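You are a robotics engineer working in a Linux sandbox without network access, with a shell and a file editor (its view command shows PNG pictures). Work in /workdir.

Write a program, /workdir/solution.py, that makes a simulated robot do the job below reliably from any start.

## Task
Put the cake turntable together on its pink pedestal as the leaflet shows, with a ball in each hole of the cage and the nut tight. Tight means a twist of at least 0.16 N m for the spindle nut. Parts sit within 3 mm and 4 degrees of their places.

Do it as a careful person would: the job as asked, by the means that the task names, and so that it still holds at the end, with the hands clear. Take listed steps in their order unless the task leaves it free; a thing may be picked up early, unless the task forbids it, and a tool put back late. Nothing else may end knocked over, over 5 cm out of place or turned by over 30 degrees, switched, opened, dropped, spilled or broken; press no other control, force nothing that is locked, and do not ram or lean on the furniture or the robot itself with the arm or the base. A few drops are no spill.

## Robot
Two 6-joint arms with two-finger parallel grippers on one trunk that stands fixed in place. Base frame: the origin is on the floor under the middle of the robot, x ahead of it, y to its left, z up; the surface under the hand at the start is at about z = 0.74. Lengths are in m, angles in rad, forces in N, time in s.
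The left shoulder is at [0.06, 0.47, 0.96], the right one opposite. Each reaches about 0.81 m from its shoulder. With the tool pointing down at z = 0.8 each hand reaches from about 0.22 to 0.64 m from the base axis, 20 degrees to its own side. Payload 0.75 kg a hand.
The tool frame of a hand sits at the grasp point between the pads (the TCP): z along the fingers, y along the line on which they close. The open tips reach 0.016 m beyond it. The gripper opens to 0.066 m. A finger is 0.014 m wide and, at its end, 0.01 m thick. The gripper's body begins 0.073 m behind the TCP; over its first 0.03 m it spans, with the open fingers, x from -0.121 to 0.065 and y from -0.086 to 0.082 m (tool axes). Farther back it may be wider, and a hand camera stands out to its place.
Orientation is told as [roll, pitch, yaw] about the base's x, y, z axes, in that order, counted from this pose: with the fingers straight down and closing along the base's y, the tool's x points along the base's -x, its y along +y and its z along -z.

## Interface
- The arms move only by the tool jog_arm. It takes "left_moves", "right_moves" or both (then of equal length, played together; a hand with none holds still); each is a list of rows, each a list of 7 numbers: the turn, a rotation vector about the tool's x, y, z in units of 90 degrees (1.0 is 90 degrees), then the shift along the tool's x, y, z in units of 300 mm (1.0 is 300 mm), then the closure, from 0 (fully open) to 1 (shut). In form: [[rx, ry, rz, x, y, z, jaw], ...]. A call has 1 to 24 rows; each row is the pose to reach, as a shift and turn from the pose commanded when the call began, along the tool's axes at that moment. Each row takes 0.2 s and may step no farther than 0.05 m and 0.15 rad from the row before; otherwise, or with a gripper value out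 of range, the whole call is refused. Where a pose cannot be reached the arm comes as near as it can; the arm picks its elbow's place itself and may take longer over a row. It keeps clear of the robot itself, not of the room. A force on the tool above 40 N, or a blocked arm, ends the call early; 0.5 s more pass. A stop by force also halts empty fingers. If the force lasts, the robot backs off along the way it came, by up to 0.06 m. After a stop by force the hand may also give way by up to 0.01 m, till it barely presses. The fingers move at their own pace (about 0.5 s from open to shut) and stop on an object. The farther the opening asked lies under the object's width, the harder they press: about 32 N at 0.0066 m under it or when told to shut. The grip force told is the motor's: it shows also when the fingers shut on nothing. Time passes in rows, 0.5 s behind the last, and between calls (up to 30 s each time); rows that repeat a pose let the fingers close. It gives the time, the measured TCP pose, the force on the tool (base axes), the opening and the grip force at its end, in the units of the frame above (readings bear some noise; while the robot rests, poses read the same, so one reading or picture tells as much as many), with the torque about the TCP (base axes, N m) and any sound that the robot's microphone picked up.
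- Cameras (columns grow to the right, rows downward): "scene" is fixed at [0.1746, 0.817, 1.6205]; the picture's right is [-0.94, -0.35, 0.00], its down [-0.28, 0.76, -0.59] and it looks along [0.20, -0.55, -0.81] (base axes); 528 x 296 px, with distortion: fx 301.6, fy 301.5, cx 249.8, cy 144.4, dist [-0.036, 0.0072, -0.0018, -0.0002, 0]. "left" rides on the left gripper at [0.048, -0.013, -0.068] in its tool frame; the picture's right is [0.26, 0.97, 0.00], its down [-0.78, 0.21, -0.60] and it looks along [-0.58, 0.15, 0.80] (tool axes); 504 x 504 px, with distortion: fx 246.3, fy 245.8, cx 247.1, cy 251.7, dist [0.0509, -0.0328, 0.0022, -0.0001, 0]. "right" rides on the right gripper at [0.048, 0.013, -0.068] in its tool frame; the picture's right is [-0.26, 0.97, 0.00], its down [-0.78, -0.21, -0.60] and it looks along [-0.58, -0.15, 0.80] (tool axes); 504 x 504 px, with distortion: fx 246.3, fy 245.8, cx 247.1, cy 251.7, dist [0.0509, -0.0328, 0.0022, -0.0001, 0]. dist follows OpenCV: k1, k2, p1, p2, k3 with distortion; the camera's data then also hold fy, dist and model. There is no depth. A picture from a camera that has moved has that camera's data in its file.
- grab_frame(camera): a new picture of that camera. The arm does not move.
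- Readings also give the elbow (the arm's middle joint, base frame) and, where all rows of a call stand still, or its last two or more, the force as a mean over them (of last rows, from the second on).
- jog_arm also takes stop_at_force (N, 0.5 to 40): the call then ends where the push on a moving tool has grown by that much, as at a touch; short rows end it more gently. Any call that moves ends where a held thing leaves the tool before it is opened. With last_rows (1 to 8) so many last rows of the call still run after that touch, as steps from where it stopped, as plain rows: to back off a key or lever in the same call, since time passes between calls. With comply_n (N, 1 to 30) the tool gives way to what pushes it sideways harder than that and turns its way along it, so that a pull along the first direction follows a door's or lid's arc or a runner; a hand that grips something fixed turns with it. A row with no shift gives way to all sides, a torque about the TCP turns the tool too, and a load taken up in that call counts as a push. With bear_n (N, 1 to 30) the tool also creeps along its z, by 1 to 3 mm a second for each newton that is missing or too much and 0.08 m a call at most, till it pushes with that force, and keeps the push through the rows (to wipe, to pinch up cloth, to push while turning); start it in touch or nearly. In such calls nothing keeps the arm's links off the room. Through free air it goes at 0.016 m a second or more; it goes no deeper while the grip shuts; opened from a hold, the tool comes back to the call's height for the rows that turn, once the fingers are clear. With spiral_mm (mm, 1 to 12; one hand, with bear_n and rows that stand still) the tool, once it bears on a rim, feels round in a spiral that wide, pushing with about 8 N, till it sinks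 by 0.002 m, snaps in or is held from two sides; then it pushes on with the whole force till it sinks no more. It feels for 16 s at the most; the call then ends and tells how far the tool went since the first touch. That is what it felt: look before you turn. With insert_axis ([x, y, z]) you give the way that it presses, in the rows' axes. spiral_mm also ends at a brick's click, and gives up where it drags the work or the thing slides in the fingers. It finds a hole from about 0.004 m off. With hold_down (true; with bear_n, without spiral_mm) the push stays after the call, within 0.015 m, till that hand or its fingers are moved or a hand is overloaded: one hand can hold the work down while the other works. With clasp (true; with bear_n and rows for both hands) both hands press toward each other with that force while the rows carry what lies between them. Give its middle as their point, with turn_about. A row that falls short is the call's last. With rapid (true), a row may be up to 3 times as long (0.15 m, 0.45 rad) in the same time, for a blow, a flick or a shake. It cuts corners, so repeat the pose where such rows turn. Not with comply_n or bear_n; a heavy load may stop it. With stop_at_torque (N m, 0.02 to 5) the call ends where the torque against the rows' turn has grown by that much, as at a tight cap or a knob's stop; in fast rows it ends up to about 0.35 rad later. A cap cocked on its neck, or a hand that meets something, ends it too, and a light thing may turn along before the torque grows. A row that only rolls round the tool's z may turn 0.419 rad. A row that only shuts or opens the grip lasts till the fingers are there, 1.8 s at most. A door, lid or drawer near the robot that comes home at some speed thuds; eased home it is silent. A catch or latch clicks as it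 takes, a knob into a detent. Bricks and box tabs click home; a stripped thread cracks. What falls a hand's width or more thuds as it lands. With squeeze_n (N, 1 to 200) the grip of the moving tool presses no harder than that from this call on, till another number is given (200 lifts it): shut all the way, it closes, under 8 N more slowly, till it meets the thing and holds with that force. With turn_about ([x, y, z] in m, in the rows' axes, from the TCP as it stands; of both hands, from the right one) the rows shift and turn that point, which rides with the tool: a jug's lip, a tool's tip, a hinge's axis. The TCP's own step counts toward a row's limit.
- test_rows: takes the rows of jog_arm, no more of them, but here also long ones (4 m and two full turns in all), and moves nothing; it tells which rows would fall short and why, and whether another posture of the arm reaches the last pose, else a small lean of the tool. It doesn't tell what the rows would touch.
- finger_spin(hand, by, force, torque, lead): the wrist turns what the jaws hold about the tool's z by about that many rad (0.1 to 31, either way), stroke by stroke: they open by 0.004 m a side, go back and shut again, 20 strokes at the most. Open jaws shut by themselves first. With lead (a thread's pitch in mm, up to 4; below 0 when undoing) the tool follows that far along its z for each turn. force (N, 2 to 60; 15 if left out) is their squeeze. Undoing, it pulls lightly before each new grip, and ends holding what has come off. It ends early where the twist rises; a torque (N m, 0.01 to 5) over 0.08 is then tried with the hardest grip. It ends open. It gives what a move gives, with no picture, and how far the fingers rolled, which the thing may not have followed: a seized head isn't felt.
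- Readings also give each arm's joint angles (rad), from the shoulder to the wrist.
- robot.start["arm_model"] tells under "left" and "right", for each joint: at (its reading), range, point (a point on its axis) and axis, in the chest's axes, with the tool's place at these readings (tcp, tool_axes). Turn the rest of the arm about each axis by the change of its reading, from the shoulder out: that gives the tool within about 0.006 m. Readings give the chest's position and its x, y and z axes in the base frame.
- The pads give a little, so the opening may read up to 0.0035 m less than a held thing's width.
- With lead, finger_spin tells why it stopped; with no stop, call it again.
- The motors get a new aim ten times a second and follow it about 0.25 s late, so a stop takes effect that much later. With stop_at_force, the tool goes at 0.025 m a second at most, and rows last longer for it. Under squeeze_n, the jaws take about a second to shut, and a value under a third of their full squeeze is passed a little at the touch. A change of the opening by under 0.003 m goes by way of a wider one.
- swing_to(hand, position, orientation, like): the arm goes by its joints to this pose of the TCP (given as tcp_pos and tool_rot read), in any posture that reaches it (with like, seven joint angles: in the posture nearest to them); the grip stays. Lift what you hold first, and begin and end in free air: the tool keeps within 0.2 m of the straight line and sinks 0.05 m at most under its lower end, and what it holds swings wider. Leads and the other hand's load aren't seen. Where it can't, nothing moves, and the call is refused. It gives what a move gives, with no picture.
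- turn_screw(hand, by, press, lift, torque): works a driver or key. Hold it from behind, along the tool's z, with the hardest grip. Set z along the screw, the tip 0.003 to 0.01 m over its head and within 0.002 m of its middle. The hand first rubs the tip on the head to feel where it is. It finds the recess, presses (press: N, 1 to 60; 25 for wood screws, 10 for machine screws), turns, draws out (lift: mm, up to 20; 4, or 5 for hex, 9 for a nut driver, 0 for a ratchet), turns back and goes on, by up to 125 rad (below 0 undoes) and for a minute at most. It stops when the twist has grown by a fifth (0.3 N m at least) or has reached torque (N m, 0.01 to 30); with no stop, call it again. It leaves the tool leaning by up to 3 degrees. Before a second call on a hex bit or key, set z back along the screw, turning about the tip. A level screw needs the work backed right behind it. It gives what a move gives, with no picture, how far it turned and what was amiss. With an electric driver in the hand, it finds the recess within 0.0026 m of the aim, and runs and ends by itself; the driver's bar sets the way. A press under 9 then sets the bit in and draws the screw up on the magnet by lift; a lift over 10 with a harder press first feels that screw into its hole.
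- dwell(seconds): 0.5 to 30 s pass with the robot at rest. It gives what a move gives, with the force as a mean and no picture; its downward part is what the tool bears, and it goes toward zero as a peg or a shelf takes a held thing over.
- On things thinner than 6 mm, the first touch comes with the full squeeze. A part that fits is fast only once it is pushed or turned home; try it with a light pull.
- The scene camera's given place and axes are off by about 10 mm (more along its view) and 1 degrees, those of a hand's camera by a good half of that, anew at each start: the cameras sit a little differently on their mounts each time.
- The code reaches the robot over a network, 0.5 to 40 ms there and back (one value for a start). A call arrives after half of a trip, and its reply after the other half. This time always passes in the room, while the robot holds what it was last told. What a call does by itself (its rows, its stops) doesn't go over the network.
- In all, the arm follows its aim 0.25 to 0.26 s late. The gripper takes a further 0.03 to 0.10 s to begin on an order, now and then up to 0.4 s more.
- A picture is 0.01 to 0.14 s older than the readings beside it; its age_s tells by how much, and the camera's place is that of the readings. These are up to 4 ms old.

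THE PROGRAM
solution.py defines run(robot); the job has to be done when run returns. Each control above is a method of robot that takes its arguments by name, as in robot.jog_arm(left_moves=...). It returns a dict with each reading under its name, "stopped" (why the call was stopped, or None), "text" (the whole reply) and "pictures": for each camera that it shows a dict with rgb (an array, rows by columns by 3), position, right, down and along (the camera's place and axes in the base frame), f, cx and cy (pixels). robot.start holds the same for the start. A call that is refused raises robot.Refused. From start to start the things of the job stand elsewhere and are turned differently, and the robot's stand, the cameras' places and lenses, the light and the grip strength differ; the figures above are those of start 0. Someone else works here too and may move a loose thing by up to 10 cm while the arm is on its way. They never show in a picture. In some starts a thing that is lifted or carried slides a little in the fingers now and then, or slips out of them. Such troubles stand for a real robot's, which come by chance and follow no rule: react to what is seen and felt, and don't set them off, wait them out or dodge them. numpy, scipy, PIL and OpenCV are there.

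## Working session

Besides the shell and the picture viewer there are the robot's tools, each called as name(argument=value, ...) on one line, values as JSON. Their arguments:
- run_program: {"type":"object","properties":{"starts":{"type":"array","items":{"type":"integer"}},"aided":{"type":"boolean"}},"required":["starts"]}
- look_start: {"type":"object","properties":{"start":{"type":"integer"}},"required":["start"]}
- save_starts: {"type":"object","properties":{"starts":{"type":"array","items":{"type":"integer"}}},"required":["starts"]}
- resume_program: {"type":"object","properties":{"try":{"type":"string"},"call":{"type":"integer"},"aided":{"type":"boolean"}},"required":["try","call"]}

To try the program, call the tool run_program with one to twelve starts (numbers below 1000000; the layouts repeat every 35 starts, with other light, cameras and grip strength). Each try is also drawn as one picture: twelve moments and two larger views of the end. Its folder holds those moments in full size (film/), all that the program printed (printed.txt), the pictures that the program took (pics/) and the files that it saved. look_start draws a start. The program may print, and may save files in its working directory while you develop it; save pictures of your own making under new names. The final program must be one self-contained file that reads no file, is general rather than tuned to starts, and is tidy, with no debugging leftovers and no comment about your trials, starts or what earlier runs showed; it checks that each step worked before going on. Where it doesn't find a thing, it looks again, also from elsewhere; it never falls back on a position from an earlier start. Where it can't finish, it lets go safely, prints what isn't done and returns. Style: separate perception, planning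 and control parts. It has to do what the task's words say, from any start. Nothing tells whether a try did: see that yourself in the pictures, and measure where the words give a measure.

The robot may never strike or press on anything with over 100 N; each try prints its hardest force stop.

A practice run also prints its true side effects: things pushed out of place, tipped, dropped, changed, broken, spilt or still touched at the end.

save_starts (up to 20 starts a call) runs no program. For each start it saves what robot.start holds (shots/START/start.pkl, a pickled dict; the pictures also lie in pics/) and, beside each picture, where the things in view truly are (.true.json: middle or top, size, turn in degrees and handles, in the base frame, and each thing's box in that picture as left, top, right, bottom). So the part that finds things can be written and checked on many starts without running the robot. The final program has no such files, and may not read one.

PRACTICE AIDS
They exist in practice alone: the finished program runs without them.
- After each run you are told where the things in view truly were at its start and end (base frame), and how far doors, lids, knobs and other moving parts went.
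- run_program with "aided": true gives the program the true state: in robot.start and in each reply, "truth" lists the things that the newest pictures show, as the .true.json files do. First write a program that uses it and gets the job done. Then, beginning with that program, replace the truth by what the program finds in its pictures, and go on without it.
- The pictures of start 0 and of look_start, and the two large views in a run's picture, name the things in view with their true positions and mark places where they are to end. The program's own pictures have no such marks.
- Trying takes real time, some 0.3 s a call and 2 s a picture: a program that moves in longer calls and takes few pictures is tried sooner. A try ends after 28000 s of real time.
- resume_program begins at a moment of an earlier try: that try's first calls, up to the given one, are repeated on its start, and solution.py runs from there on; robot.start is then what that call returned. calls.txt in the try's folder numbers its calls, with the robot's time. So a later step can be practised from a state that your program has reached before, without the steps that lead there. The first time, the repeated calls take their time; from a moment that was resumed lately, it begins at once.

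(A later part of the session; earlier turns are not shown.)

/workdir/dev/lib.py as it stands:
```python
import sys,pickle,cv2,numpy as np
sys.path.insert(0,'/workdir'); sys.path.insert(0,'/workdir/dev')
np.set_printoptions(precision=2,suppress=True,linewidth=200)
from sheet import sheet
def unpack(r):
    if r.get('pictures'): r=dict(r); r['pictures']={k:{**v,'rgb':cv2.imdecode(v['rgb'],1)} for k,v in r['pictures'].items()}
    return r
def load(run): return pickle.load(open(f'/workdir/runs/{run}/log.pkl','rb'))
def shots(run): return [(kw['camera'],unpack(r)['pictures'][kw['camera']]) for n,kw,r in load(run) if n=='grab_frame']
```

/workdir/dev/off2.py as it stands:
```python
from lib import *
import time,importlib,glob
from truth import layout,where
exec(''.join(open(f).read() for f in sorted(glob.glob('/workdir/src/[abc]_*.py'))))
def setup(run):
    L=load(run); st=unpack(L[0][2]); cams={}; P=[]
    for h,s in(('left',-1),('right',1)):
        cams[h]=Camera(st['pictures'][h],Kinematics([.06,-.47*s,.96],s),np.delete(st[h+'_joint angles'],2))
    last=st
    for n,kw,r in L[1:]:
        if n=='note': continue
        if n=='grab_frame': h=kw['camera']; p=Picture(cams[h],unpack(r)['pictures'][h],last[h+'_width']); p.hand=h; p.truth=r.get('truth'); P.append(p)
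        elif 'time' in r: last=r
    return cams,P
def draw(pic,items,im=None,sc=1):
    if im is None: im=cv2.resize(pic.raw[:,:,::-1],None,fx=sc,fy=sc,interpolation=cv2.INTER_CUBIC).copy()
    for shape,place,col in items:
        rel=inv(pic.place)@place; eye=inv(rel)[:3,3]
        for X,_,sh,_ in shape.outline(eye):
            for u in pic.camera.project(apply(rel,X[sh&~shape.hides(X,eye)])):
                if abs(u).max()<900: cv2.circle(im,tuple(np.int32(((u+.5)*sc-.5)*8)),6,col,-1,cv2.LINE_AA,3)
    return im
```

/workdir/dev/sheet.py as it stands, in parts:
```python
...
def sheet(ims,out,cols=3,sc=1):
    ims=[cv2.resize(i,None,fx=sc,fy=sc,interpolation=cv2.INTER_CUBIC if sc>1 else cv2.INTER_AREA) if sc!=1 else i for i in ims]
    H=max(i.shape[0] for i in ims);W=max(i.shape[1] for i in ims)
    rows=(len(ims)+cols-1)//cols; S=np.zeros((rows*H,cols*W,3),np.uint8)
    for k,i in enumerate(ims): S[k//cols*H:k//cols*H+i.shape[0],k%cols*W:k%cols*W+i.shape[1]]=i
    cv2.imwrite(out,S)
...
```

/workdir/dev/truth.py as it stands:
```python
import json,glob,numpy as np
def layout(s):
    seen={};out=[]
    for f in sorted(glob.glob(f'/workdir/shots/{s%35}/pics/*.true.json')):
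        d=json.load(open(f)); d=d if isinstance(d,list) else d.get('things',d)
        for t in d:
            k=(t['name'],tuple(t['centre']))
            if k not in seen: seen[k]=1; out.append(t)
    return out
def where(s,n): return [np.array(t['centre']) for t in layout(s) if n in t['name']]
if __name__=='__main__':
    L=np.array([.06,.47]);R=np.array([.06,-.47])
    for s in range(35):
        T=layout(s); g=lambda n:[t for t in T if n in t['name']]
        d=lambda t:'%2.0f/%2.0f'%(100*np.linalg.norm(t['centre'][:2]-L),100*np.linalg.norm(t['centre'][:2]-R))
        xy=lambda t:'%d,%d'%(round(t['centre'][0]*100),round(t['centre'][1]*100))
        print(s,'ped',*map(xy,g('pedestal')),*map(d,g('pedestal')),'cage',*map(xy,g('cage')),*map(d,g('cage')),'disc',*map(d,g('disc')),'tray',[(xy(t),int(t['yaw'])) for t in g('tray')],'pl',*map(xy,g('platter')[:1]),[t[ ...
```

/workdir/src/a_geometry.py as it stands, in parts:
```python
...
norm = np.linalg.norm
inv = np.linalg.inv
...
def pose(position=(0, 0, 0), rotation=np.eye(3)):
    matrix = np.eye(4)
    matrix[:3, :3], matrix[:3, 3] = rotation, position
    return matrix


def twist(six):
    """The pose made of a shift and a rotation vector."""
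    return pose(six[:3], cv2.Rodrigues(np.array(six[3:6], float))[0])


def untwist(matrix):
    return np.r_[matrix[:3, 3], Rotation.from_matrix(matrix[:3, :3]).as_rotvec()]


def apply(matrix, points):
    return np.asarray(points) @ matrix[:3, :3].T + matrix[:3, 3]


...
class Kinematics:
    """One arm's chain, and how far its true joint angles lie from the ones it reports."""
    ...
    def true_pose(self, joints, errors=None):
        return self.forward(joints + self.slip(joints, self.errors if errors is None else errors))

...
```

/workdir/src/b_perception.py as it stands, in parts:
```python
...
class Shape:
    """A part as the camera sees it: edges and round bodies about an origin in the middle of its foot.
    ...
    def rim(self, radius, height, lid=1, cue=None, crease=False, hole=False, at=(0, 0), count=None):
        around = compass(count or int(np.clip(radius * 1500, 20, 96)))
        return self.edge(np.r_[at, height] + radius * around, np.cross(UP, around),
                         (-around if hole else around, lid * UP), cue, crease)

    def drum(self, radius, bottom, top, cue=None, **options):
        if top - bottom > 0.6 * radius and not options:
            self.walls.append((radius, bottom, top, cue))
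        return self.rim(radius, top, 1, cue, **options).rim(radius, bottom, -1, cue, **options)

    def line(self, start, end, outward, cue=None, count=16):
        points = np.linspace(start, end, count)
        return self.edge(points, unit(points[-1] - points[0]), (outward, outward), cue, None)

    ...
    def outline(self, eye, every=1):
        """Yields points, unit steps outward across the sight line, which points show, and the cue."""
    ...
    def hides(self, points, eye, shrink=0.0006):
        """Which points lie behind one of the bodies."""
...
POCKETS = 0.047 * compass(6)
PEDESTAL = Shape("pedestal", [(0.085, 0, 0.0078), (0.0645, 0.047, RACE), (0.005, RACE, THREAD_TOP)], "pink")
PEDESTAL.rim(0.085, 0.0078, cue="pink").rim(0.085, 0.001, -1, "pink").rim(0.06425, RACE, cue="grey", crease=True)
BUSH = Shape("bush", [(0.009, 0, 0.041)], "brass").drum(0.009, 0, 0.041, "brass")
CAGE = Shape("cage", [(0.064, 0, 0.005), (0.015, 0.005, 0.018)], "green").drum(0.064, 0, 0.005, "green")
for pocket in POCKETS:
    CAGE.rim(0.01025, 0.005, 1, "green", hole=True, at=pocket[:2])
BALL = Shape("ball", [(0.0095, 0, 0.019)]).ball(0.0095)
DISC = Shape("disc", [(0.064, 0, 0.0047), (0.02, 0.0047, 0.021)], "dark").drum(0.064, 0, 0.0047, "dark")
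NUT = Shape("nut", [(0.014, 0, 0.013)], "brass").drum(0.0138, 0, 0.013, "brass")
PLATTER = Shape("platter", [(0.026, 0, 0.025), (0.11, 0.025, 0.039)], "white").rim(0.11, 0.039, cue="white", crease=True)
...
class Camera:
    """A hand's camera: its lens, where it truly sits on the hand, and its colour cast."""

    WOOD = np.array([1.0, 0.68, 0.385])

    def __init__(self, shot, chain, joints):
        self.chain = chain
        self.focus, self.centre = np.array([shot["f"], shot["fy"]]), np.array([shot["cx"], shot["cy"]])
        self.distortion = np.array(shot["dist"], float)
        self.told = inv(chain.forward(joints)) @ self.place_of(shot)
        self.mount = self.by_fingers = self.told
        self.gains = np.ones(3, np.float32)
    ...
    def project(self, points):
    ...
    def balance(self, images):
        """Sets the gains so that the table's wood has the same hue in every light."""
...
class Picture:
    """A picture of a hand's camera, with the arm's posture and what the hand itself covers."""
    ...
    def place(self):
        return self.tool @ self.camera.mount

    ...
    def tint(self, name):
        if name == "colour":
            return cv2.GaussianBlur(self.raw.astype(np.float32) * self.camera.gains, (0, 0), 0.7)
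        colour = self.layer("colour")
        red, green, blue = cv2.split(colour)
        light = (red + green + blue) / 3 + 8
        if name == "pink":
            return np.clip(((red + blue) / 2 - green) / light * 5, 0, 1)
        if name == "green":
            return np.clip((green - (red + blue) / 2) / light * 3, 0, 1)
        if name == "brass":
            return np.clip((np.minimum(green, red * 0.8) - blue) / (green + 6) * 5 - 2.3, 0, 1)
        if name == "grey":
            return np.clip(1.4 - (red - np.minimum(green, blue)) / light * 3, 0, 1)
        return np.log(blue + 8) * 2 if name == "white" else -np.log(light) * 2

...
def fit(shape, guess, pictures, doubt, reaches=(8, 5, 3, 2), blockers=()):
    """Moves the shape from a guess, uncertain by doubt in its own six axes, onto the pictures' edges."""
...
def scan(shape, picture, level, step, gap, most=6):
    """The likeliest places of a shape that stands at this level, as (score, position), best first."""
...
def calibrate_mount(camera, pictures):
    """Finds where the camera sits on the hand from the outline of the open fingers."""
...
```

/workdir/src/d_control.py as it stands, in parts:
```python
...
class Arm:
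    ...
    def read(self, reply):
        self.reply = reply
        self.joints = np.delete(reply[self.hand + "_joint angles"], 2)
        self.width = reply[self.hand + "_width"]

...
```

View /workdir/view/a.png

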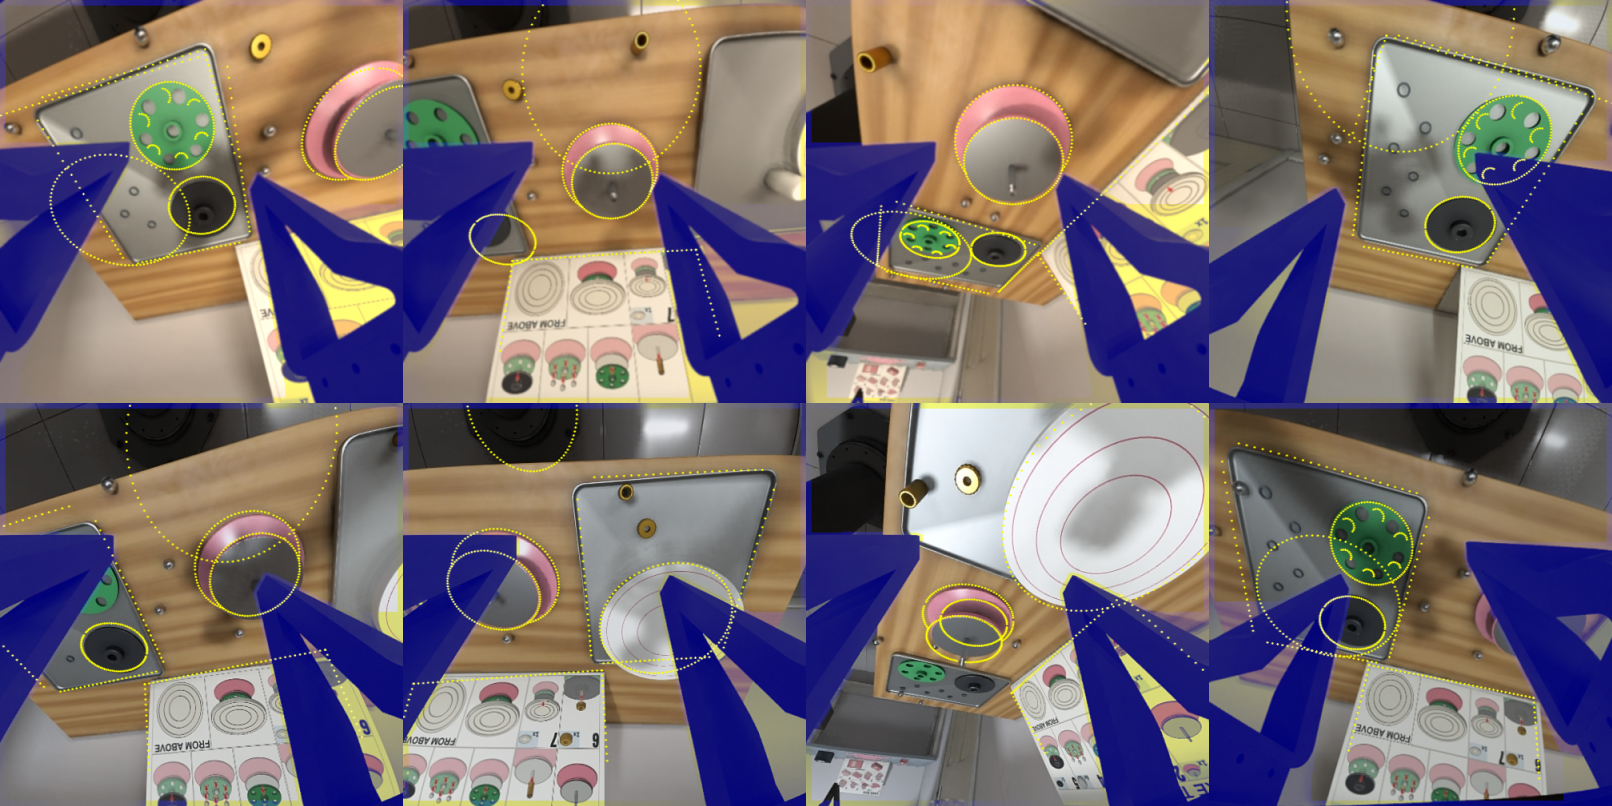

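```bash
cd /workdir; python3 - <<'E'
s=open('src/b_perception.py').read()
s=s.replace("WOOD = np.array([1.0, 0.68, 0.385])","WOOD = np.array([1.0, 0.775, 0.5])")
s=s.replace('''CAGE = Shape("cage", [(0.064, 0, 0.005), (0.015, 0.005, 0.018)], "green").drum(0.064, 0, 0.005, "green")
for pocket in POCKETS:
    CAGE.rim(0.01025, 0.005, 1, "green", hole=True, at=pocket[:2])
''','''CAGE = Shape("cage", [(0.064, 0, 0.005), (0.015, 0.005, 0.018)], "green").drum(0.064, 0, 0.005, "green")
''')
s+='''

def sight(shape, picture, level):
    """A large part in one picture, fitted so loosely that the arm's errors do not matter; or None."""
    best = None
    for _, spot in scan(shape, picture, level, 7, 6, 2):
        found = fit(shape, pose(spot), [picture], [0.02, 0.02, 0.015, 0.07, 0.07, 1e-4], (12, 8, 5, 3, 2, 2))
        fair = found.place[2, 2] > 0.98 and abs(found.place[2, 3] - level) < 0.04
        if fair and found.share > 0.72 and found.count > 55 and (best is None or found.count > best.count):
            best = found
    return best


def calibrate_arms(cameras, sightings, levels, slack=0.0004):
    """Finds the joints' errors that make all sightings of the large parts agree.

    A sighting is a picture, a shape, its pose in the camera's frame, and the weight of that pose.
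    Returns where the parts stand and how badly each sighting fits.
    """
    shapes = list(dict.fromkeys(shape for _, shape, _, _ in sightings))
    spots = [np.median([(picture.place @ seen)[:3, 3] for picture, other, seen, _ in sightings if other is shape], 0)
             for shape in shapes]
    start = np.r_[np.zeros(15 * len(cameras)), np.ravel([[*spot[:2], levels[shape][0]] for shape, spot in zip(shapes, spots)])]
    doubt = np.r_[np.tile(np.r_[[0.015] * 3, [0.04] * 3, [0.01] * 3, [slack] * 3, [0.003] * 3], len(cameras)),
                  np.ravel([[0.1, 0.1, levels[shape][1]] for shape in shapes])]
    noise = np.diag(np.square([0.0003, 0.0003, 0.0004, 0.003, 0.003]))
    whiten = [inv(np.linalg.cholesky(inv(weight[:5, :5] + np.eye(5)) + noise)) for *_, weight in sightings]
    backs = [inv(seen) for _, _, seen, _ in sightings]

    def misses(values):
        arms = dict(zip(cameras, values[:15 * len(cameras)].reshape(-1, 15)))
        places, views, rows = values[15 * len(cameras):].reshape(-1, 3), {}, []
        for (picture, shape, _, _), back, scale in zip(sightings, backs, whiten):
            if picture not in views:
                camera, own = picture.camera, arms[picture.camera]
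                views[picture] = inv(camera.chain.true_pose(picture.joints, own[:9]) @ twist(own[9:]) @ camera.by_fingers)
            error = back @ views[picture]
            rows.append(scale @ np.r_[apply(error, places[shapes.index(shape)]), -error[1, 2], error[0, 2]])
        return np.array(rows)

    values, trust = start, np.ones(len(sightings))
    for limit in (40, 12, 5, 3):
        values = least_squares(lambda x: np.r_[(misses(x) * trust[:, None]).ravel(), (x - start) / doubt], values,
                               x_scale=doubt, method="lm", max_nfev=3 * len(values)).x
        bad = norm(misses(values), axis=1)
        trust = 1 / (1 + (bad / limit) ** 2)
    for camera, own in zip(cameras, values[:15 * len(cameras)].reshape(-1, 15)):
        camera.chain.errors, camera.mount = own[:9], twist(own[9:]) @ camera.by_fingers
    return dict(zip(shapes, values[15 * len(cameras):].reshape(-1, 3))), bad
'''
open('src/b_perception.py','w').write(s)
E
cat > dev/t2.py <<'E'
from off2 import *
LV={PEDESTAL:(.74,.0003),CAGE:(.744,.001),DISC:(.744,.001),PLATTER:(.757,.02)}
out={}
for s in(0,2,6,17,31):
    cams,P=setup(f'011_start{s}'); t=time.time(); S=[]
    for h,c in cams.items():
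        ps=[p for p in P if p.hand==h]; c.balance([p.raw for p in ps]); calibrate_mount(c,ps[:4])
    for k,p in enumerate(P):
        for sh,(lv,_) in LV.items():
            f=sight(sh,p,lv)
            if f: S.append((k,sh.name,inv(p.place)@f.place,f.weight,f.share,f.count))
    out[s]=S; print(s,len(S),time.time()-t)
pickle.dump(out,open('/tmp/sight.pkl','wb'))
E
cat > dev/t3.py <<'E'
from off2 import *
LV={PEDESTAL:(.74,.0003),CAGE:(.744,.001),DISC:(.744,.001),PLATTER:(.757,.02)}; N={s.name:s for s in LV}
for s,S0 in pickle.load(open('/tmp/sight.pkl','rb')).items():
    cams,P=setup(f'011_start{s}')
    for h,c in cams.items():
        ps=[p for p in P if p.hand==h]; c.balance([p.raw for p in ps]); calibrate_mount(c,ps[:4])
    S=[(P[k],N[n],T,W) for k,n,T,W,_,_ in S0]; t=time.time()
    pl,bad=calibrate_arms(list(cams.values()),S,LV,.005)
    print(s,round(time.time()-t,1),{sh.name:(np.round((v[:2]-where(s,sh.name)[0][:2])*1e3,1).tolist(),round(v[2],4)) for sh,v in pl.items()})
    for h,c in cams.items(): print('  ',h,c.chain.errors*57.3,'mount',untwist(c.mount@inv(c.by_fingers))*1e3)
    print('  ',' '.join(f'{k}{n[:2]}:{b:.0f}' for (k,n,*_),b in zip(S0,bad)))
E
export OMP_NUM_THREADS=1 OPENBLAS_NUM_THREADS=1; python3 dev/t2.py; python3 dev/t3.py | sed 's/np.float64//g; s/array//g'
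```

```text
0 27 25.669710636138916
2 28 14.130814552307129
6 24 13.234398126602173
17 29 15.881616353988647
31 29 15.957844018936157
0 4.5 {'pedestal': ([4.5, 4.4], (0.7399)), 'cage': ([6.2, 4.8], (0.7452)), 'disc': ([6.4, 6.1], (0.7437)), 'platter': ([1.8, 6.5], (0.7685))}
   left [ 0.57  0.33  0.37 -3.35 -0.43 -0.39 -0.03 -0.66 -0.13] mount [ 2.76  0.25 -0.48 -1.41  3.27  0.04]
   right [ 1.7   1.24 -0.74 -2.93 -2.47 -3.27 -0.22 -0.41  0.22] mount [ 2.47 -0.48 -0.21  0.94 -0.39 -0.32]
   0pe:6 0ca:1 0di:1 1di:1 2pe:4 5pl:1 6pl:1 7pe:6 7ca:4 8ca:3 8di:1 9pe:5 9pl:1 11pe:3 12pe:1 12di:1 13ca:3 14pe:2 17di:1 18ca:1 18di:1 19di:2 20ca:3 20di:406 21di:1 22ca:2 22di:1
2 3.3 {'cage': ([-0.4, -1.9], (0.7455)), 'disc': ([0.2, -1.9], (0.7431)), 'pedestal': ([-0.2, -1.8], (0.7399)), 'platter': ([-1.3, -2.3], (0.7455))}
   left [-0.81 -0.31  0.41  2.4  -0.75 -4.62  0.03  0.02 -0.14] mount [ 4.73 -0.5  -0.94 -1.36  3.86  0.45]
   right [ 1.19  0.12  0.26 -4.21 -0.11  2.47 -0.06  0.16 -0.13] mount [1.44 2.87 0.42 1.58 0.39 0.24]
   0ca:1 0di:1 1di:1 2pe:3 3pe:2 5pl:1 7pe:4 7ca:5 7di:1 8ca:4 8di:1 9pe:7 9ca:1 9di:1 10pe:2 10pl:2 11pe:1 12pe:1 13pe:1 13di:1 14pe:2 17di:2 18ca:2 18di:1 19pe:3 19di:1 20ca:12 20di:391
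6 2.4 {'pedestal': ([2.0, -6.5], (0.74)), 'disc': ([-0.5, -7.5], (0.7434)), 'platter': ([3.3, -7.0], (0.7711)), 'cage': ([-0.6, -6.0], (0.7448))}
   left [-0.54 -0.26 -0.16  3.63 -0.75 -0.83  0.15 -0.4   0.17] mount [ 3.61  0.41  0.15 -0.55  4.62  0.08]
   right [ 0.14  0.11 -0.43 -2.8   1.16  1.26 -0.05  0.4   0.76] mount [ 2.24 -0.34  3.09  4.67  2.63  0.12]
   0pe:3 0di:1 2pe:6 2pl:0 7pe:5 8pe:1 8ca:2 8di:1 9pe:2 10pe:2 11pe:1 12pe:1 13ca:3 13di:1 14pe:2 15ca:3 16di:1 17di:2 18ca:2 18di:1 20ca:2 20di:2 21ca:1 22ca:1
17 6.0 {'pedestal': ([-1.2, -1.3], (0.74)), 'platter': ([0.1, -0.9], (0.7705)), 'cage': ([-1.4, -0.9], (0.7448)), 'disc': ([-1.0, -1.5], (0.7429))}
   left [-0.11  0.32  0.13  0.6  -0.12 -0.98 -0.13 -0.22  0.12] mount [ 3.46  0.47 -0.79  1.59  4.45  0.1 ]
   right [ 0.03  0.11  0.1  -0.38  0.79 -0.34  0.02 -0.21  0.03] mount [ 2.36 -0.52  0.12 -1.36  0.16 -0.03]
   0pe:2 2pl:1 7pl:1 8pe:2 8ca:4 8di:0 9pe:2 9pl:1 10pe:2 11pe:3 12pe:2 12di:1 13pe:2 13ca:3 14pe:2 14ca:2 15ca:3 15di:465 16di:1 18pe:6 18ca:2 18di:1 19pe:4 20pe:2 20ca:1 20di:2 21ca:2 21di:1 22di:1
31 3.5 {'pedestal': ([-6.8, 5.6], (0.7399)), 'cage': ([-3.2, 4.7], (0.7453)), 'disc': ([-2.7, 5.9], (0.7435)), 'platter': ([-9.6, 6.0], (0.7693))}
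   left [-0.54 -0.13  0.23 -0.56  2.1  -4.18  0.09  0.14 -0.17] mount [ 2.8  -0.33 -2.41 -1.73 -1.56  0.41]
   right [ 0.09  0.68 -0.38  0.72  0.28 -0.3  -0.17 -0.1  -0.06] mount [ 3.58  1.76 -1.42 -0.66  1.02 -0.03]
   0pe:3 0ca:2 0di:1 1di:1 2pe:3 6pl:1 7pe:2 7ca:4 7di:1 8ca:3 8di:1 9pe:1 9pl:1 10pe:2 11pe:1 12pe:1 13pe:1 13ca:3 13di:1 14pe:1 14di:1 17di:1 18ca:1 18di:0 19di:1 20ca:3 20di:406 22ca:1 22di:1
```

```bash
cd /workdir; cat >> dev/off2.py <<'E'
def setup_old(run):
    L=[e for e in pickle.load(open(f'/workdir/runs/{run}/log.pkl','rb')) if e['pic']]; cams={}; P=[]
    for e in L:
        (h,sh),=e['pic'].items(); s=-1 if h=='left' else 1
        if h not in cams: cams[h]=Camera(sh,Kinematics([.06,-.47*s,.96],s),np.delete(e['r'][h+'_joint angles'],2))
        p=Picture(cams[h],sh,e['r'][h+'_width']); p.hand=h; P.append(p)
    return cams,P
def zoom(pic,items,c,w,size=500,gam=1):
    sc=size/w; M=np.array([[sc,0,size/2-c[0]*sc],[0,sc,size/2-c[1]*sc]])
    im=cv2.warpAffine(np.uint8(255*(pic.raw[:,:,::-1]/255.)**gam),M,(size,size),flags=cv2.INTER_CUBIC)
    for shape,place,col in items:
        rel=inv(pic.place)@place; eye=inv(rel)[:3,3]
        for X,_,sh,_ in shape.outline(eye):
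            for u in pic.camera.project(apply(rel,X[sh&~shape.hides(X,eye)])):
                if abs(u).max()<900: cv2.circle(im,tuple(np.int32((u*sc+M[:,2])*8)),8,col,-1,cv2.LINE_AA,3)
    return im
def px(pic,X): return pic.camera.project(apply(inv(pic.place),X))
E
cat > dev/t4.py <<'E'
from off2 import *
cams,P=setup_old('005_start0')
print([(round(p.width,3)) for p in P[:4]])
ims=[zoom(P[k],[],c,w,gam=g) for k,c,w,g in[(6,(260,110),330,1),(7,(240,200),170,.7),(20,(210,190),130,.7),(21,(260,240),230,.7),(24,(205,185),140,.5),(25,(240,250),200,.5),(13,(340,90),200,.7),(17,(260,240),200,1),(17,(190,60),200,.7)]]
sheet(ims,'/workdir/view/a.png',3)
E
python3 dev/t4.py
```

```text
[0.066, 0.033, 0.016, 0.0]
```

View /workdir/view/a.png

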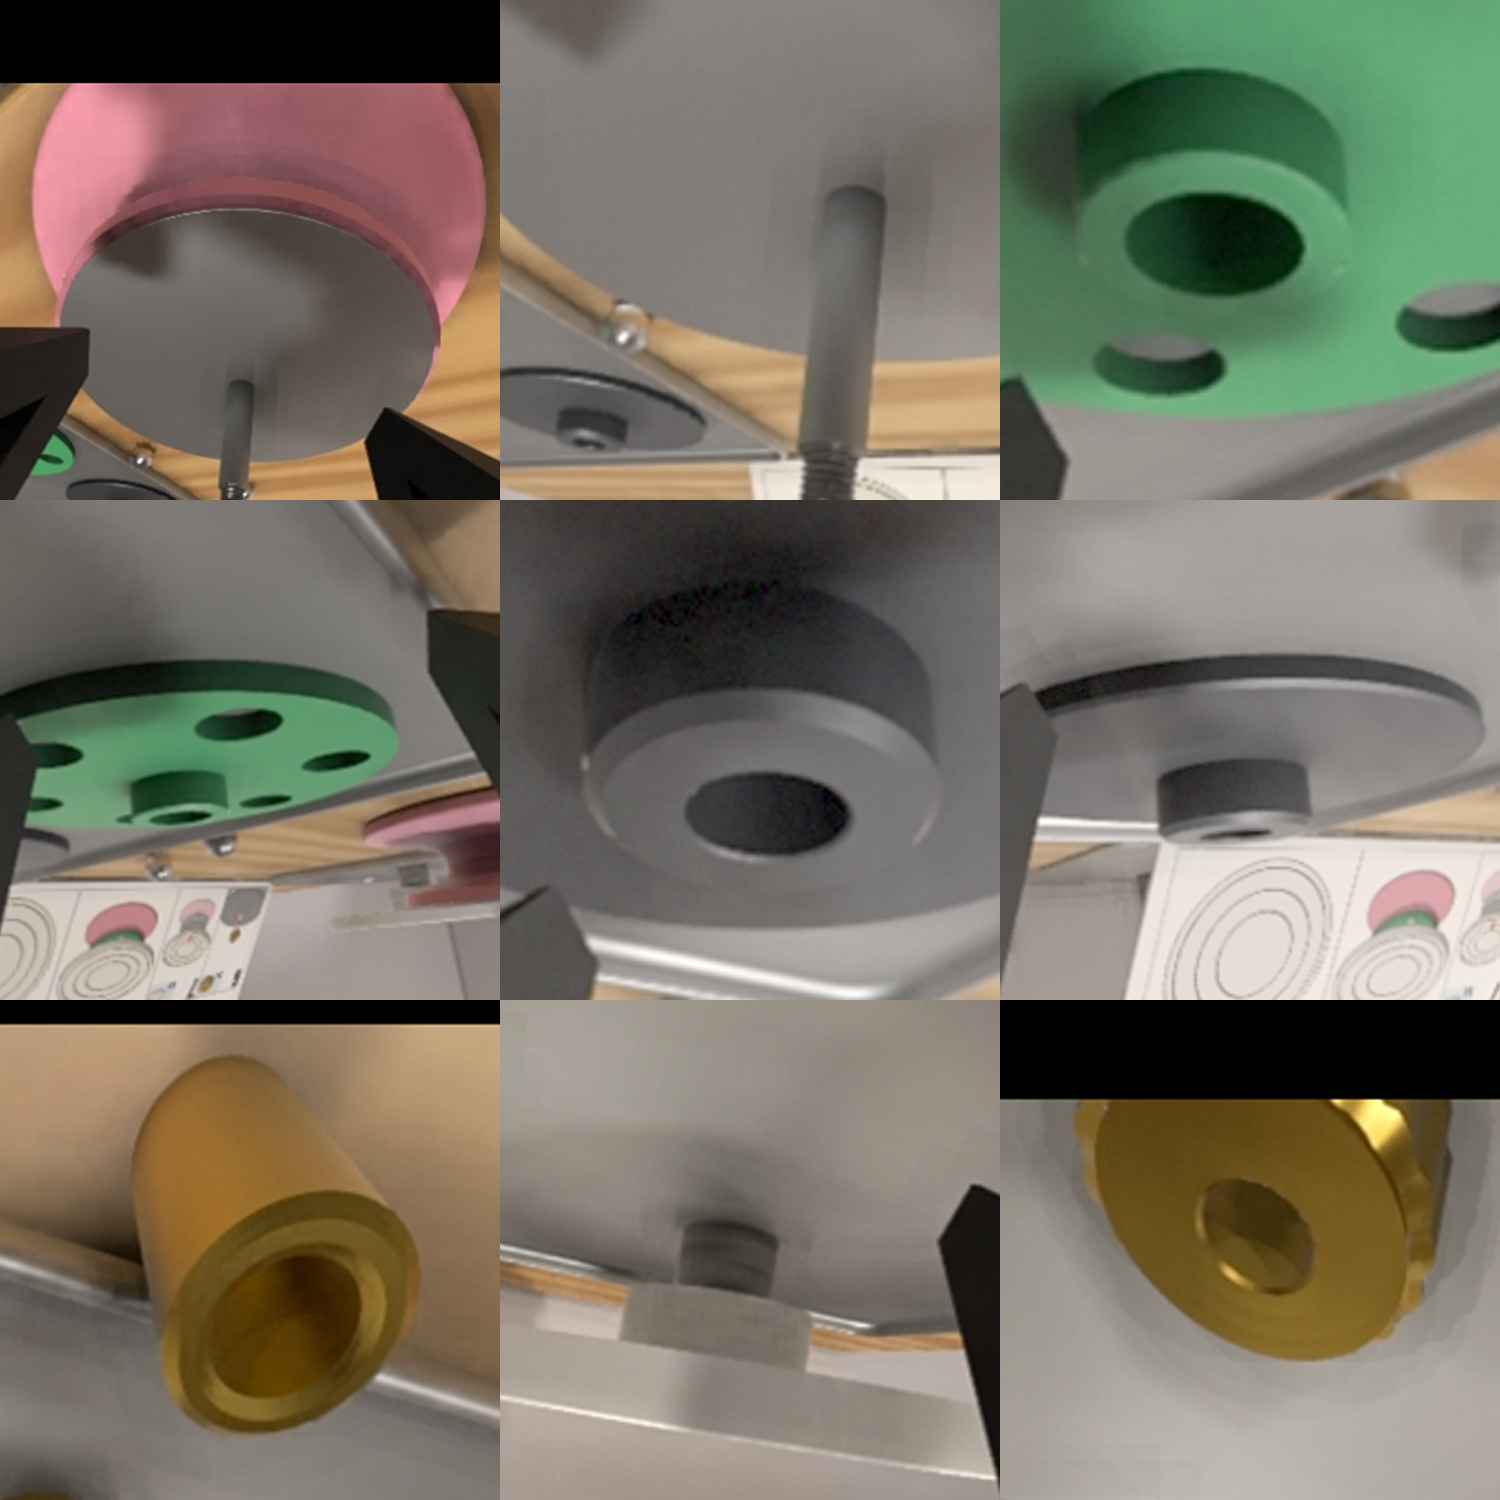

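```bash
cd /workdir; python3 - <<'E'
s=open('src/b_perception.py').read()
s=s.replace('''PEDESTAL.rim(0.085, 0.0078, cue="pink").rim(0.085, 0.001, -1, "pink").rim''','''PEDESTAL.rim(0.085, 0.0078, cue="pink", crease=True).rim''')
s=s.replace('''"green").drum(0.064, 0, 0.005, "green")''','''"green").plate(0.064, 0, 0.005, "green")''')
s=s.replace('''"dark").drum(0.064, 0, 0.0047, "dark")''','''"dark").drum(0.064, 0, 0.0047, "dark")''')
s=s.replace('''    def line(self, start''','''    def plate(self, radius, bottom, top, cue):
        return self.rim(radius, top, 1, cue, crease=True).rim(radius, bottom, -1, cue)

    def line(self, start''')
s=s.replace("return np.clip((green - (red + blue) / 2) / light * 3, 0, 1)","return np.log(np.maximum(green - np.maximum(red, blue), 0) + 0.1 * light + 3) * 0.7")
open('src/b_perception.py','w').write(s)
E
export OMP_NUM_THREADS=1 OPENBLAS_NUM_THREADS=1; python3 dev/t2.py; python3 dev/t3.py | sed 's/np.float64//g; s/array//g'
```

```text
0 26 19.206867218017578
2 28 13.743995189666748
6 24 13.486644506454468
17 31 13.17138147354126
31 28 12.0531005859375
0 5.0 {'pedestal': ([5.0, 3.7], (0.7399)), 'cage': ([6.4, 4.0], (0.7453)), 'disc': ([6.6, 5.3], (0.7436)), 'platter': ([2.7, 6.3], (0.7685))}
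   left [ 0.6   0.71  0.14 -3.35 -0.42 -0.45 -0.13 -0.63 -0.18] mount [ 2.78  0.5  -1.02 -0.67  2.4   0.04]
   right [ 1.61  1.02 -0.62 -2.91 -2.57 -3.3  -0.15 -0.32  0.25] mount [ 2.45 -0.61 -0.35  0.45 -0.41 -0.32]
   0pe:2 0ca:2 0di:1 1di:1 2pe:4 5pl:1 6pl:1 7pe:7 8ca:2 8di:1 9pl:2 11pe:3 12pe:1 12di:1 13ca:1 14pe:2 14ca:2 17di:1 18ca:2 18di:1 19di:1 20ca:2 20di:406 21di:1 22ca:1 22di:1
2 4.0 {'cage': ([-0.5, -2.6], (0.7459)), 'disc': ([0.1, -2.7], (0.7434)), 'pedestal': ([0.1, -2.3], (0.7399)), 'platter': ([-0.6, -2.5], (0.7456))}
   left [-0.74 -0.26  0.44  2.38 -0.77 -4.63  0.   -0.04 -0.14] mount [ 4.78 -0.58 -0.88 -1.75  3.63  0.45]
   right [ 0.58  0.02  0.12 -3.44  0.11  1.94  0.02  0.05  0.01] mount [ 1.79  1.54  0.5   0.33 -0.31  0.19]
   0ca:1 0di:1 1di:1 2pe:3 3pe:2 5pl:2 7pe:2 7di:1 8ca:2 8di:1 9pe:5 9ca:1 9di:1 10pe:2 10pl:2 11pe:1 12pe:1 13pe:1 13ca:1 13di:1 14pe:2 17di:5 18ca:5 18di:2 19pe:11 19di:8 20di:384 22ca:9
6 1.4 {'pedestal': ([1.8, -7.7], (0.74)), 'disc': ([-0.2, -8.8], (0.7432)), 'platter': ([3.7, -7.9], (0.7713)), 'cage': ([-0.5, -7.3], (0.7451))}
   left [-0.46 -0.02 -0.42  3.66 -0.67 -0.69  0.09 -0.38  0.25] mount [ 3.75  0.39  0.25 -0.56  4.18  0.07]
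   right [ 0.07 -0.01 -0.11 -2.86  1.    1.32  0.1   0.28  0.49] mount [ 1.81 -0.62  0.81  3.89  3.23  0.13]
   0pe:3 0di:1 2pe:7 2pl:0 8pe:1 8ca:1 8di:1 9pe:2 10pe:2 11pe:1 12pe:1 13ca:1 13di:1 14pe:2 15ca:5 16di:2 17di:3 18ca:3 18di:2 19pe:7 20ca:4 20di:2 21ca:1 22ca:1
17 3.7 {'pedestal': ([-1.0, -0.7], (0.74)), 'platter': ([-0.1, -0.5], (0.7705)), 'cage': ([-1.0, -1.1], (0.7454)), 'disc': ([-0.6, -1.5], (0.7431))}
   left [-0.2   0.15  0.11  0.63 -0.11 -1.07 -0.12 -0.09  0.28] mount [3.61 0.31 0.03 0.64 3.9  0.1 ]
   right [ 0.01  0.44 -0.17 -0.39  0.9  -0.35 -0.08 -0.15  0.02] mount [ 2.2  -0.23 -0.84 -0.63  0.97 -0.03]
   0pe:2 2pl:1 7pl:1 8pe:1 8ca:7 8di:1 9pe:3 9pl:1 10pe:2 11pe:3 12pe:1 12di:0 13pe:2 13ca:1 14pe:1 14ca:2 15ca:4 15di:465 16di:1 18pe:3 18ca:5 18di:1 19pe:5 20pe:2 20ca:1 20di:2 21ca:3 21di:1 22pe:3 22ca:3 22di:1
31 3.8 {'pedestal': ([-5.9, 5.0], (0.7399)), 'cage': ([-2.9, 3.5], (0.7456)), 'disc': ([-2.2, 4.9], (0.7435)), 'platter': ([-8.5, 5.7], (0.7693))}
   left [-0.5   0.2   0.12 -0.56  2.15 -4.22 -0.03  0.01 -0.13] mount [ 2.92 -0.39 -2.42 -1.96 -1.97  0.41]
   right [ 0.02  0.37 -0.22  0.72  0.18 -0.33 -0.09  0.02 -0.04] mount [ 3.41  1.45 -1.38 -1.2   0.84 -0.03]
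   0pe:2 0ca:2 0di:1 1di:1 2pe:3 6pl:1 7pe:2 7ca:7 7di:1 8ca:1 8di:1 9pe:1 9pl:2 10pe:2 11pe:1 12pe:1 13pe:1 13di:1 14pe:1 14di:1 17di:1 18ca:2 18di:0 19di:0 20ca:2 20di:408 22ca:0 22di:1
```

```bash
cd /workdir; cat > dev/t5.py <<'E'
from off2 import *
LV={PEDESTAL:(.74,.0003),CAGE:(.744,.002),DISC:(.744,.002),PLATTER:(.757,.02)}; N={s.name:s for s in LV}
for s,S0 in pickle.load(open('/tmp/sight.pkl','rb')).items():
    cams,P=setup(f'011_start{s}')
    for h,c in cams.items():
        ps=[p for p in P if p.hand==h]; c.balance([p.raw for p in ps]); calibrate_mount(c,ps[:4])
    for h,c in cams.items():
        S=[(P[k],N[n],T,W,k) for k,n,T,W,_,_ in S0 if P[k].hand==h and norm((P[k].place@T)[:2,3]-where(s,n)[0][:2])<.06]
        shapes=list(LV); noise=np.diag(np.square([0.0003, 0.0003, 0.0004, 0.003, 0.003]))
        wh=[inv(np.linalg.cholesky(inv(W[:5,:5]+np.eye(5))+noise)) for _,_,_,W,_ in S]
        x0=np.r_[np.zeros(21),np.ravel([[*where(s,sh.name)[0][:2],LV[sh][0]] for sh in shapes])]
        def ms(x,raw=False):
            o=[]
            for (p,sh,T,W,k),w in zip(S,wh):
                B=pose(c.chain.shoulder)@twist(x[15:21])@pose(-c.chain.shoulder)
                E=inv(T)@inv(B@c.chain.true_pose(p.joints,x[:9])@twist(x[9:15])@c.by_fingers); e=np.r_[apply(E,x[21:].reshape(-1,3)[shapes.index(sh)]),-E[1,2],E[0,2]]
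                o.append(e if raw else w@e)
            return np.array(o)
        for name,bt,br,px_ in(('free xy',1e-6,1e-6,.1),('truth',1e-6,1e-6,.0004),('truth+base',.01,1e-6,.0004),('truth+base+tilt',.01,.02,.0004)):
            d=np.r_[[.015]*3,[.04]*3,[.01]*3,[.004]*3,[.003]*3,[bt]*3,br,br,1e-6,np.ravel([[px_,px_,LV[sh][1]] for sh in shapes])]
            r=least_squares(lambda x:np.r_[ms(x).ravel(),(x-x0)/d],x0,x_scale=d,method='lm')
            if name!='truth+base+tilt' or 1: print(s,h[0],name.ljust(16),'chi',round(2*r.cost),len(S)*5,r.x[:9]*57.3,'base',r.x[15:20]*1e3)
        if s==6 and h=='left':
            for (p,sh,T,W,k),e in zip(S,ms(r.x,True)): print(k,sh.name,e*1e3,round(norm(T[:3,3]),2))
E
export OMP_NUM_THREADS=1 OPENBLAS_NUM_THREADS=1; python3 dev/t5.py
```

```text
0 l free xy          chi 90 85 [ 0.03  0.47  0.27 -3.38 -0.42 -0.43 -0.07 -0.65 -0.16] base [-0. -0.  0.  0.  0.]
0 l truth            chi 138 85 [ 1.37  0.07  0.51 -3.34 -0.68 -0.33 -0.   -0.36 -0.24] base [-0. -0.  0. -0.  0.]
0 l truth+base       chi 94 85 [ 1.05  0.47  0.33 -3.36 -0.63 -0.41 -0.06 -0.49  0.05] base [-2.66 -2.33  3.24  0.   -0.  ]
0 l truth+base+tilt  chi 86 85 [ 1.03 -0.08  0.32 -3.32 -0.55 -0.44 -0.04 -0.34 -0.  ] base [-1.77 -3.37  2.91  6.69  4.83]
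0 r free xy          chi 13 40 [ 0.03  0.42 -0.15 -2.96 -2.65 -3.31 -0.01 -0.21  0.14] base [-0.  0. -0. -0. -0.]
0 r truth            chi 63 40 [ 1.77 -0.3   0.07 -2.95 -2.7  -3.22  0.16  0.4  -0.07] base [-0. -0. -0. -0.  0.]
0 r truth+base       chi 15 40 [ 0.87  0.31 -0.24 -2.96 -2.48 -3.3  -0.02 -0.24  0.04] base [-11.3    3.04  -3.58  -0.    -0.  ]
0 r truth+base+tilt  chi 15 40 [ 0.87  0.25 -0.24 -2.96 -2.48 -3.3  -0.01 -0.22  0.03] base [-11.27   3.2   -3.55  -1.14   0.2 ]
2 l free xy          chi 82 105 [-0.02 -0.31  0.55  2.41 -0.74 -4.65  0.   -0.15 -0.11] base [ 0.  0.  0. -0. -0.]
2 l truth            chi 117 105 [-0.93 -0.63  0.38  2.34 -0.69 -4.69  0.18  0.06  0.07] base [-0.  0. -0.  0. -0.]
2 l truth+base       chi 84 105 [-0.73 -0.26  0.55  2.4  -0.86 -4.65  0.01 -0.08  0.08] base [ 0.36  2.79  2.61 -0.   -0.  ]
2 l truth+base+tilt  chi 80 105 [-0.72  0.45  0.45  2.38 -0.91 -4.63 -0.1  -0.17  0.13] base [-0.91  3.34  3.14 -3.11 -6.35]
2 r free xy          chi 49 30 [ 0.05 -0.05  0.43 -4.   -0.1   2.32  0.06  0.1   0.05] base [-0.  0.  0. -0. -0.]
2 r truth            chi 80 30 [ 1.2   0.32  0.29 -3.95  0.01  2.4  -0.06 -0.18 -0.11] base [-0.  0.  0.  0. -0.]
2 r truth+base       chi 67 30 [ 0.7   0.1   0.45 -4.02 -0.11  2.29  0.    0.1   0.14] base [-5.8   4.89  2.76 -0.   -0.  ]
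2 r truth+base+tilt  chi 64 30 [ 0.69 -0.06  0.3  -3.9  -0.1   2.32  0.03  0.11  0.11] base [-7.17  6.41  3.68 -8.63 -3.06]
6 l free xy          chi 83 70 [-0.03  0.19 -0.44  3.64 -0.62 -0.79  0.04 -0.5   0.22] base [ 0.  0. -0. -0.  0.]
6 l truth            chi 143 70 [-0.95 -1.93  0.38  3.63 -1.04 -0.79  0.72  0.29  0.33] base [-0.  0. -0.  0.  0.]
6 l truth+base       chi 86 70 [-0.96  0.06 -0.5   3.64 -0.5  -0.76  0.07 -0.49  0.15] base [-4.8   3.87 -2.1  -0.    0.  ]
6 l truth+base+tilt  chi 83 70 [-0.99 -0.61 -0.49  3.6  -0.42 -0.77  0.16 -0.45  0.13] base [-4.36  3.34 -2.64  3.2   7.31]
0 pedestal [-0.32 -0.3  -0.98 -5.14 12.58] 0.35
0 disc [ 0.01  0.59  0.15 -1.76 -1.37] 0.48
2 pedestal [-4.13  3.8   6.15 53.19 23.83] 0.4
2 platter [ 0.03 -0.12 -0.01  0.09  0.08] 0.37
8 pedestal [-0.24 -0.11 -0.05 -4.4  -3.49] 0.3
8 cage [-0.1   0.52  0.34  3.69 -1.02] 0.48
8 disc [  2.34  -9.22  -5.59 -11.39  -5.63] 0.51
9 pedestal [-0.21 -0.34  0.38 -0.83  2.19] 0.32
10 pedestal [-0.33  0.41  0.37 -4.23  1.98] 0.29
11 pedestal [ 0.18 -0.17  0.09 -4.13 -0.99] 0.29
12 pedestal [ 0.11  0.11 -0.48 -0.24 -4.75] 0.25
13 cage [ 0.19  0.22  0.17  5.56 -3.28] 0.43
13 disc [-0.04 -0.68 -0.45 -4.5   4.38] 0.46
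14 pedestal [ 0.57 -0.04  0.17 -5.29 -3.25] 0.29
6 r free xy          chi 91 50 [ 0.02  0.02 -0.22 -2.86  0.95  1.31  0.15  0.55  0.54] base [ 0.  0. -0. -0. -0.]
6 r truth            chi 205 50 [ 0.53  1.7  -0.41 -2.75  1.04  1.1  -0.49 -0.39  0.32] base [ 0.  0.  0.  0. -0.]
6 r truth+base       chi 104 50 [ 0.38  0.1   0.03 -2.9   0.85  1.35  0.13  0.32  0.53] base [ 2.49  6.95  1.81 -0.   -0.  ]
6 r truth+base+tilt  chi 95 50 [ 0.34 -0.46  0.03 -2.85  0.9   1.32  0.19  0.47  0.44] base [  2.     8.99   2.28 -10.57  -1.51]
17 l free xy          chi 87 80 [-0.01  0.52  0.19  0.7  -0.07 -1.04 -0.33 -0.31  0.36] base [ 0.  0. -0. -0.  0.]
17 l truth            chi 91 80 [-0.35  0.24  0.15  0.7  -0.09 -1.12 -0.22 -0.14  0.45] base [ 0.  0. -0. -0.  0.]
17 l truth+base       chi 88 80 [-0.25  0.2   0.22  0.71  0.07 -1.04 -0.28 -0.27  0.15] base [ 0.7   0.59 -4.4  -0.    0.  ]
17 l truth+base+tilt  chi 83 80 [-0.19 -0.4   0.17  0.53 -0.02 -0.95 -0.04 -0.08 -0.02] base [ 1.19  0.39 -4.19 -1.09  5.77]
17 r free xy          chi 116 70 [ 0.    0.39 -0.08 -0.36  0.88 -0.34 -0.04 -0.21 -0.1 ] base [ 0.  0. -0. -0. -0.]
17 r truth            chi 125 70 [-0.01  0.76 -0.27 -0.34  0.96 -0.41 -0.16 -0.33 -0.08] base [ 0.  0. -0.  0. -0.]
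17 r truth+base       chi 118 70 [ 0.07  0.27 -0.08 -0.36  0.96 -0.35 -0.02 -0.22 -0.14] base [ 1.63  0.76 -1.49 -0.   -0.  ]
17 r truth+base+tilt  chi 117 70 [ 0.06  0.39 -0.16 -0.35  0.96 -0.35 -0.05 -0.17 -0.17] base [ 1.2   0.92 -1.46 -0.79 -2.42]
31 l free xy          chi 98 100 [-0.01  0.46  0.15 -0.54  2.21 -4.25 -0.15 -0.17 -0.22] base [ 0. -0.  0. -0.  0.]
31 l truth            chi 274 100 [-0.19  2.17 -1.37 -0.67  2.61 -4.48 -0.55 -0.13 -0.36] base [ 0. -0.  0. -0. -0.]
31 l truth+base       chi 105 100 [ 0.11  0.35  0.17 -0.53  2.07 -4.23 -0.11  0.01 -0.05] base [ 7.6  -0.27  1.8  -0.    0.  ]
31 l truth+base+tilt  chi 103 100 [ 0.13  0.15  0.06 -0.61  2.02 -4.19 -0.01  0.18 -0.08] base [ 7.82 -0.2   2.26 -1.99  2.31]
31 r free xy          chi 9 35 [-0.01  0.39 -0.3   0.68  0.2  -0.31 -0.12  0.1   0.08] base [ 0. -0. -0. -0.  0.]
31 r truth            chi 11 35 [-0.34  0.11 -0.19  0.67  0.23 -0.28 -0.05  0.19  0.09] base [-0. -0. -0. -0.  0.]
31 r truth+base       chi 9 35 [-0.39  0.24 -0.39  0.67  0.39 -0.29 -0.12  0.07  0.03] base [-1.54 -0.77 -3.42  0.    0.  ]
31 r truth+base+tilt  chi 9 35 [-0.38  0.12 -0.39  0.67  0.42 -0.28 -0.12  0.07  0.01] base [-1.31 -0.68 -3.56 -0.82  1.91]
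```

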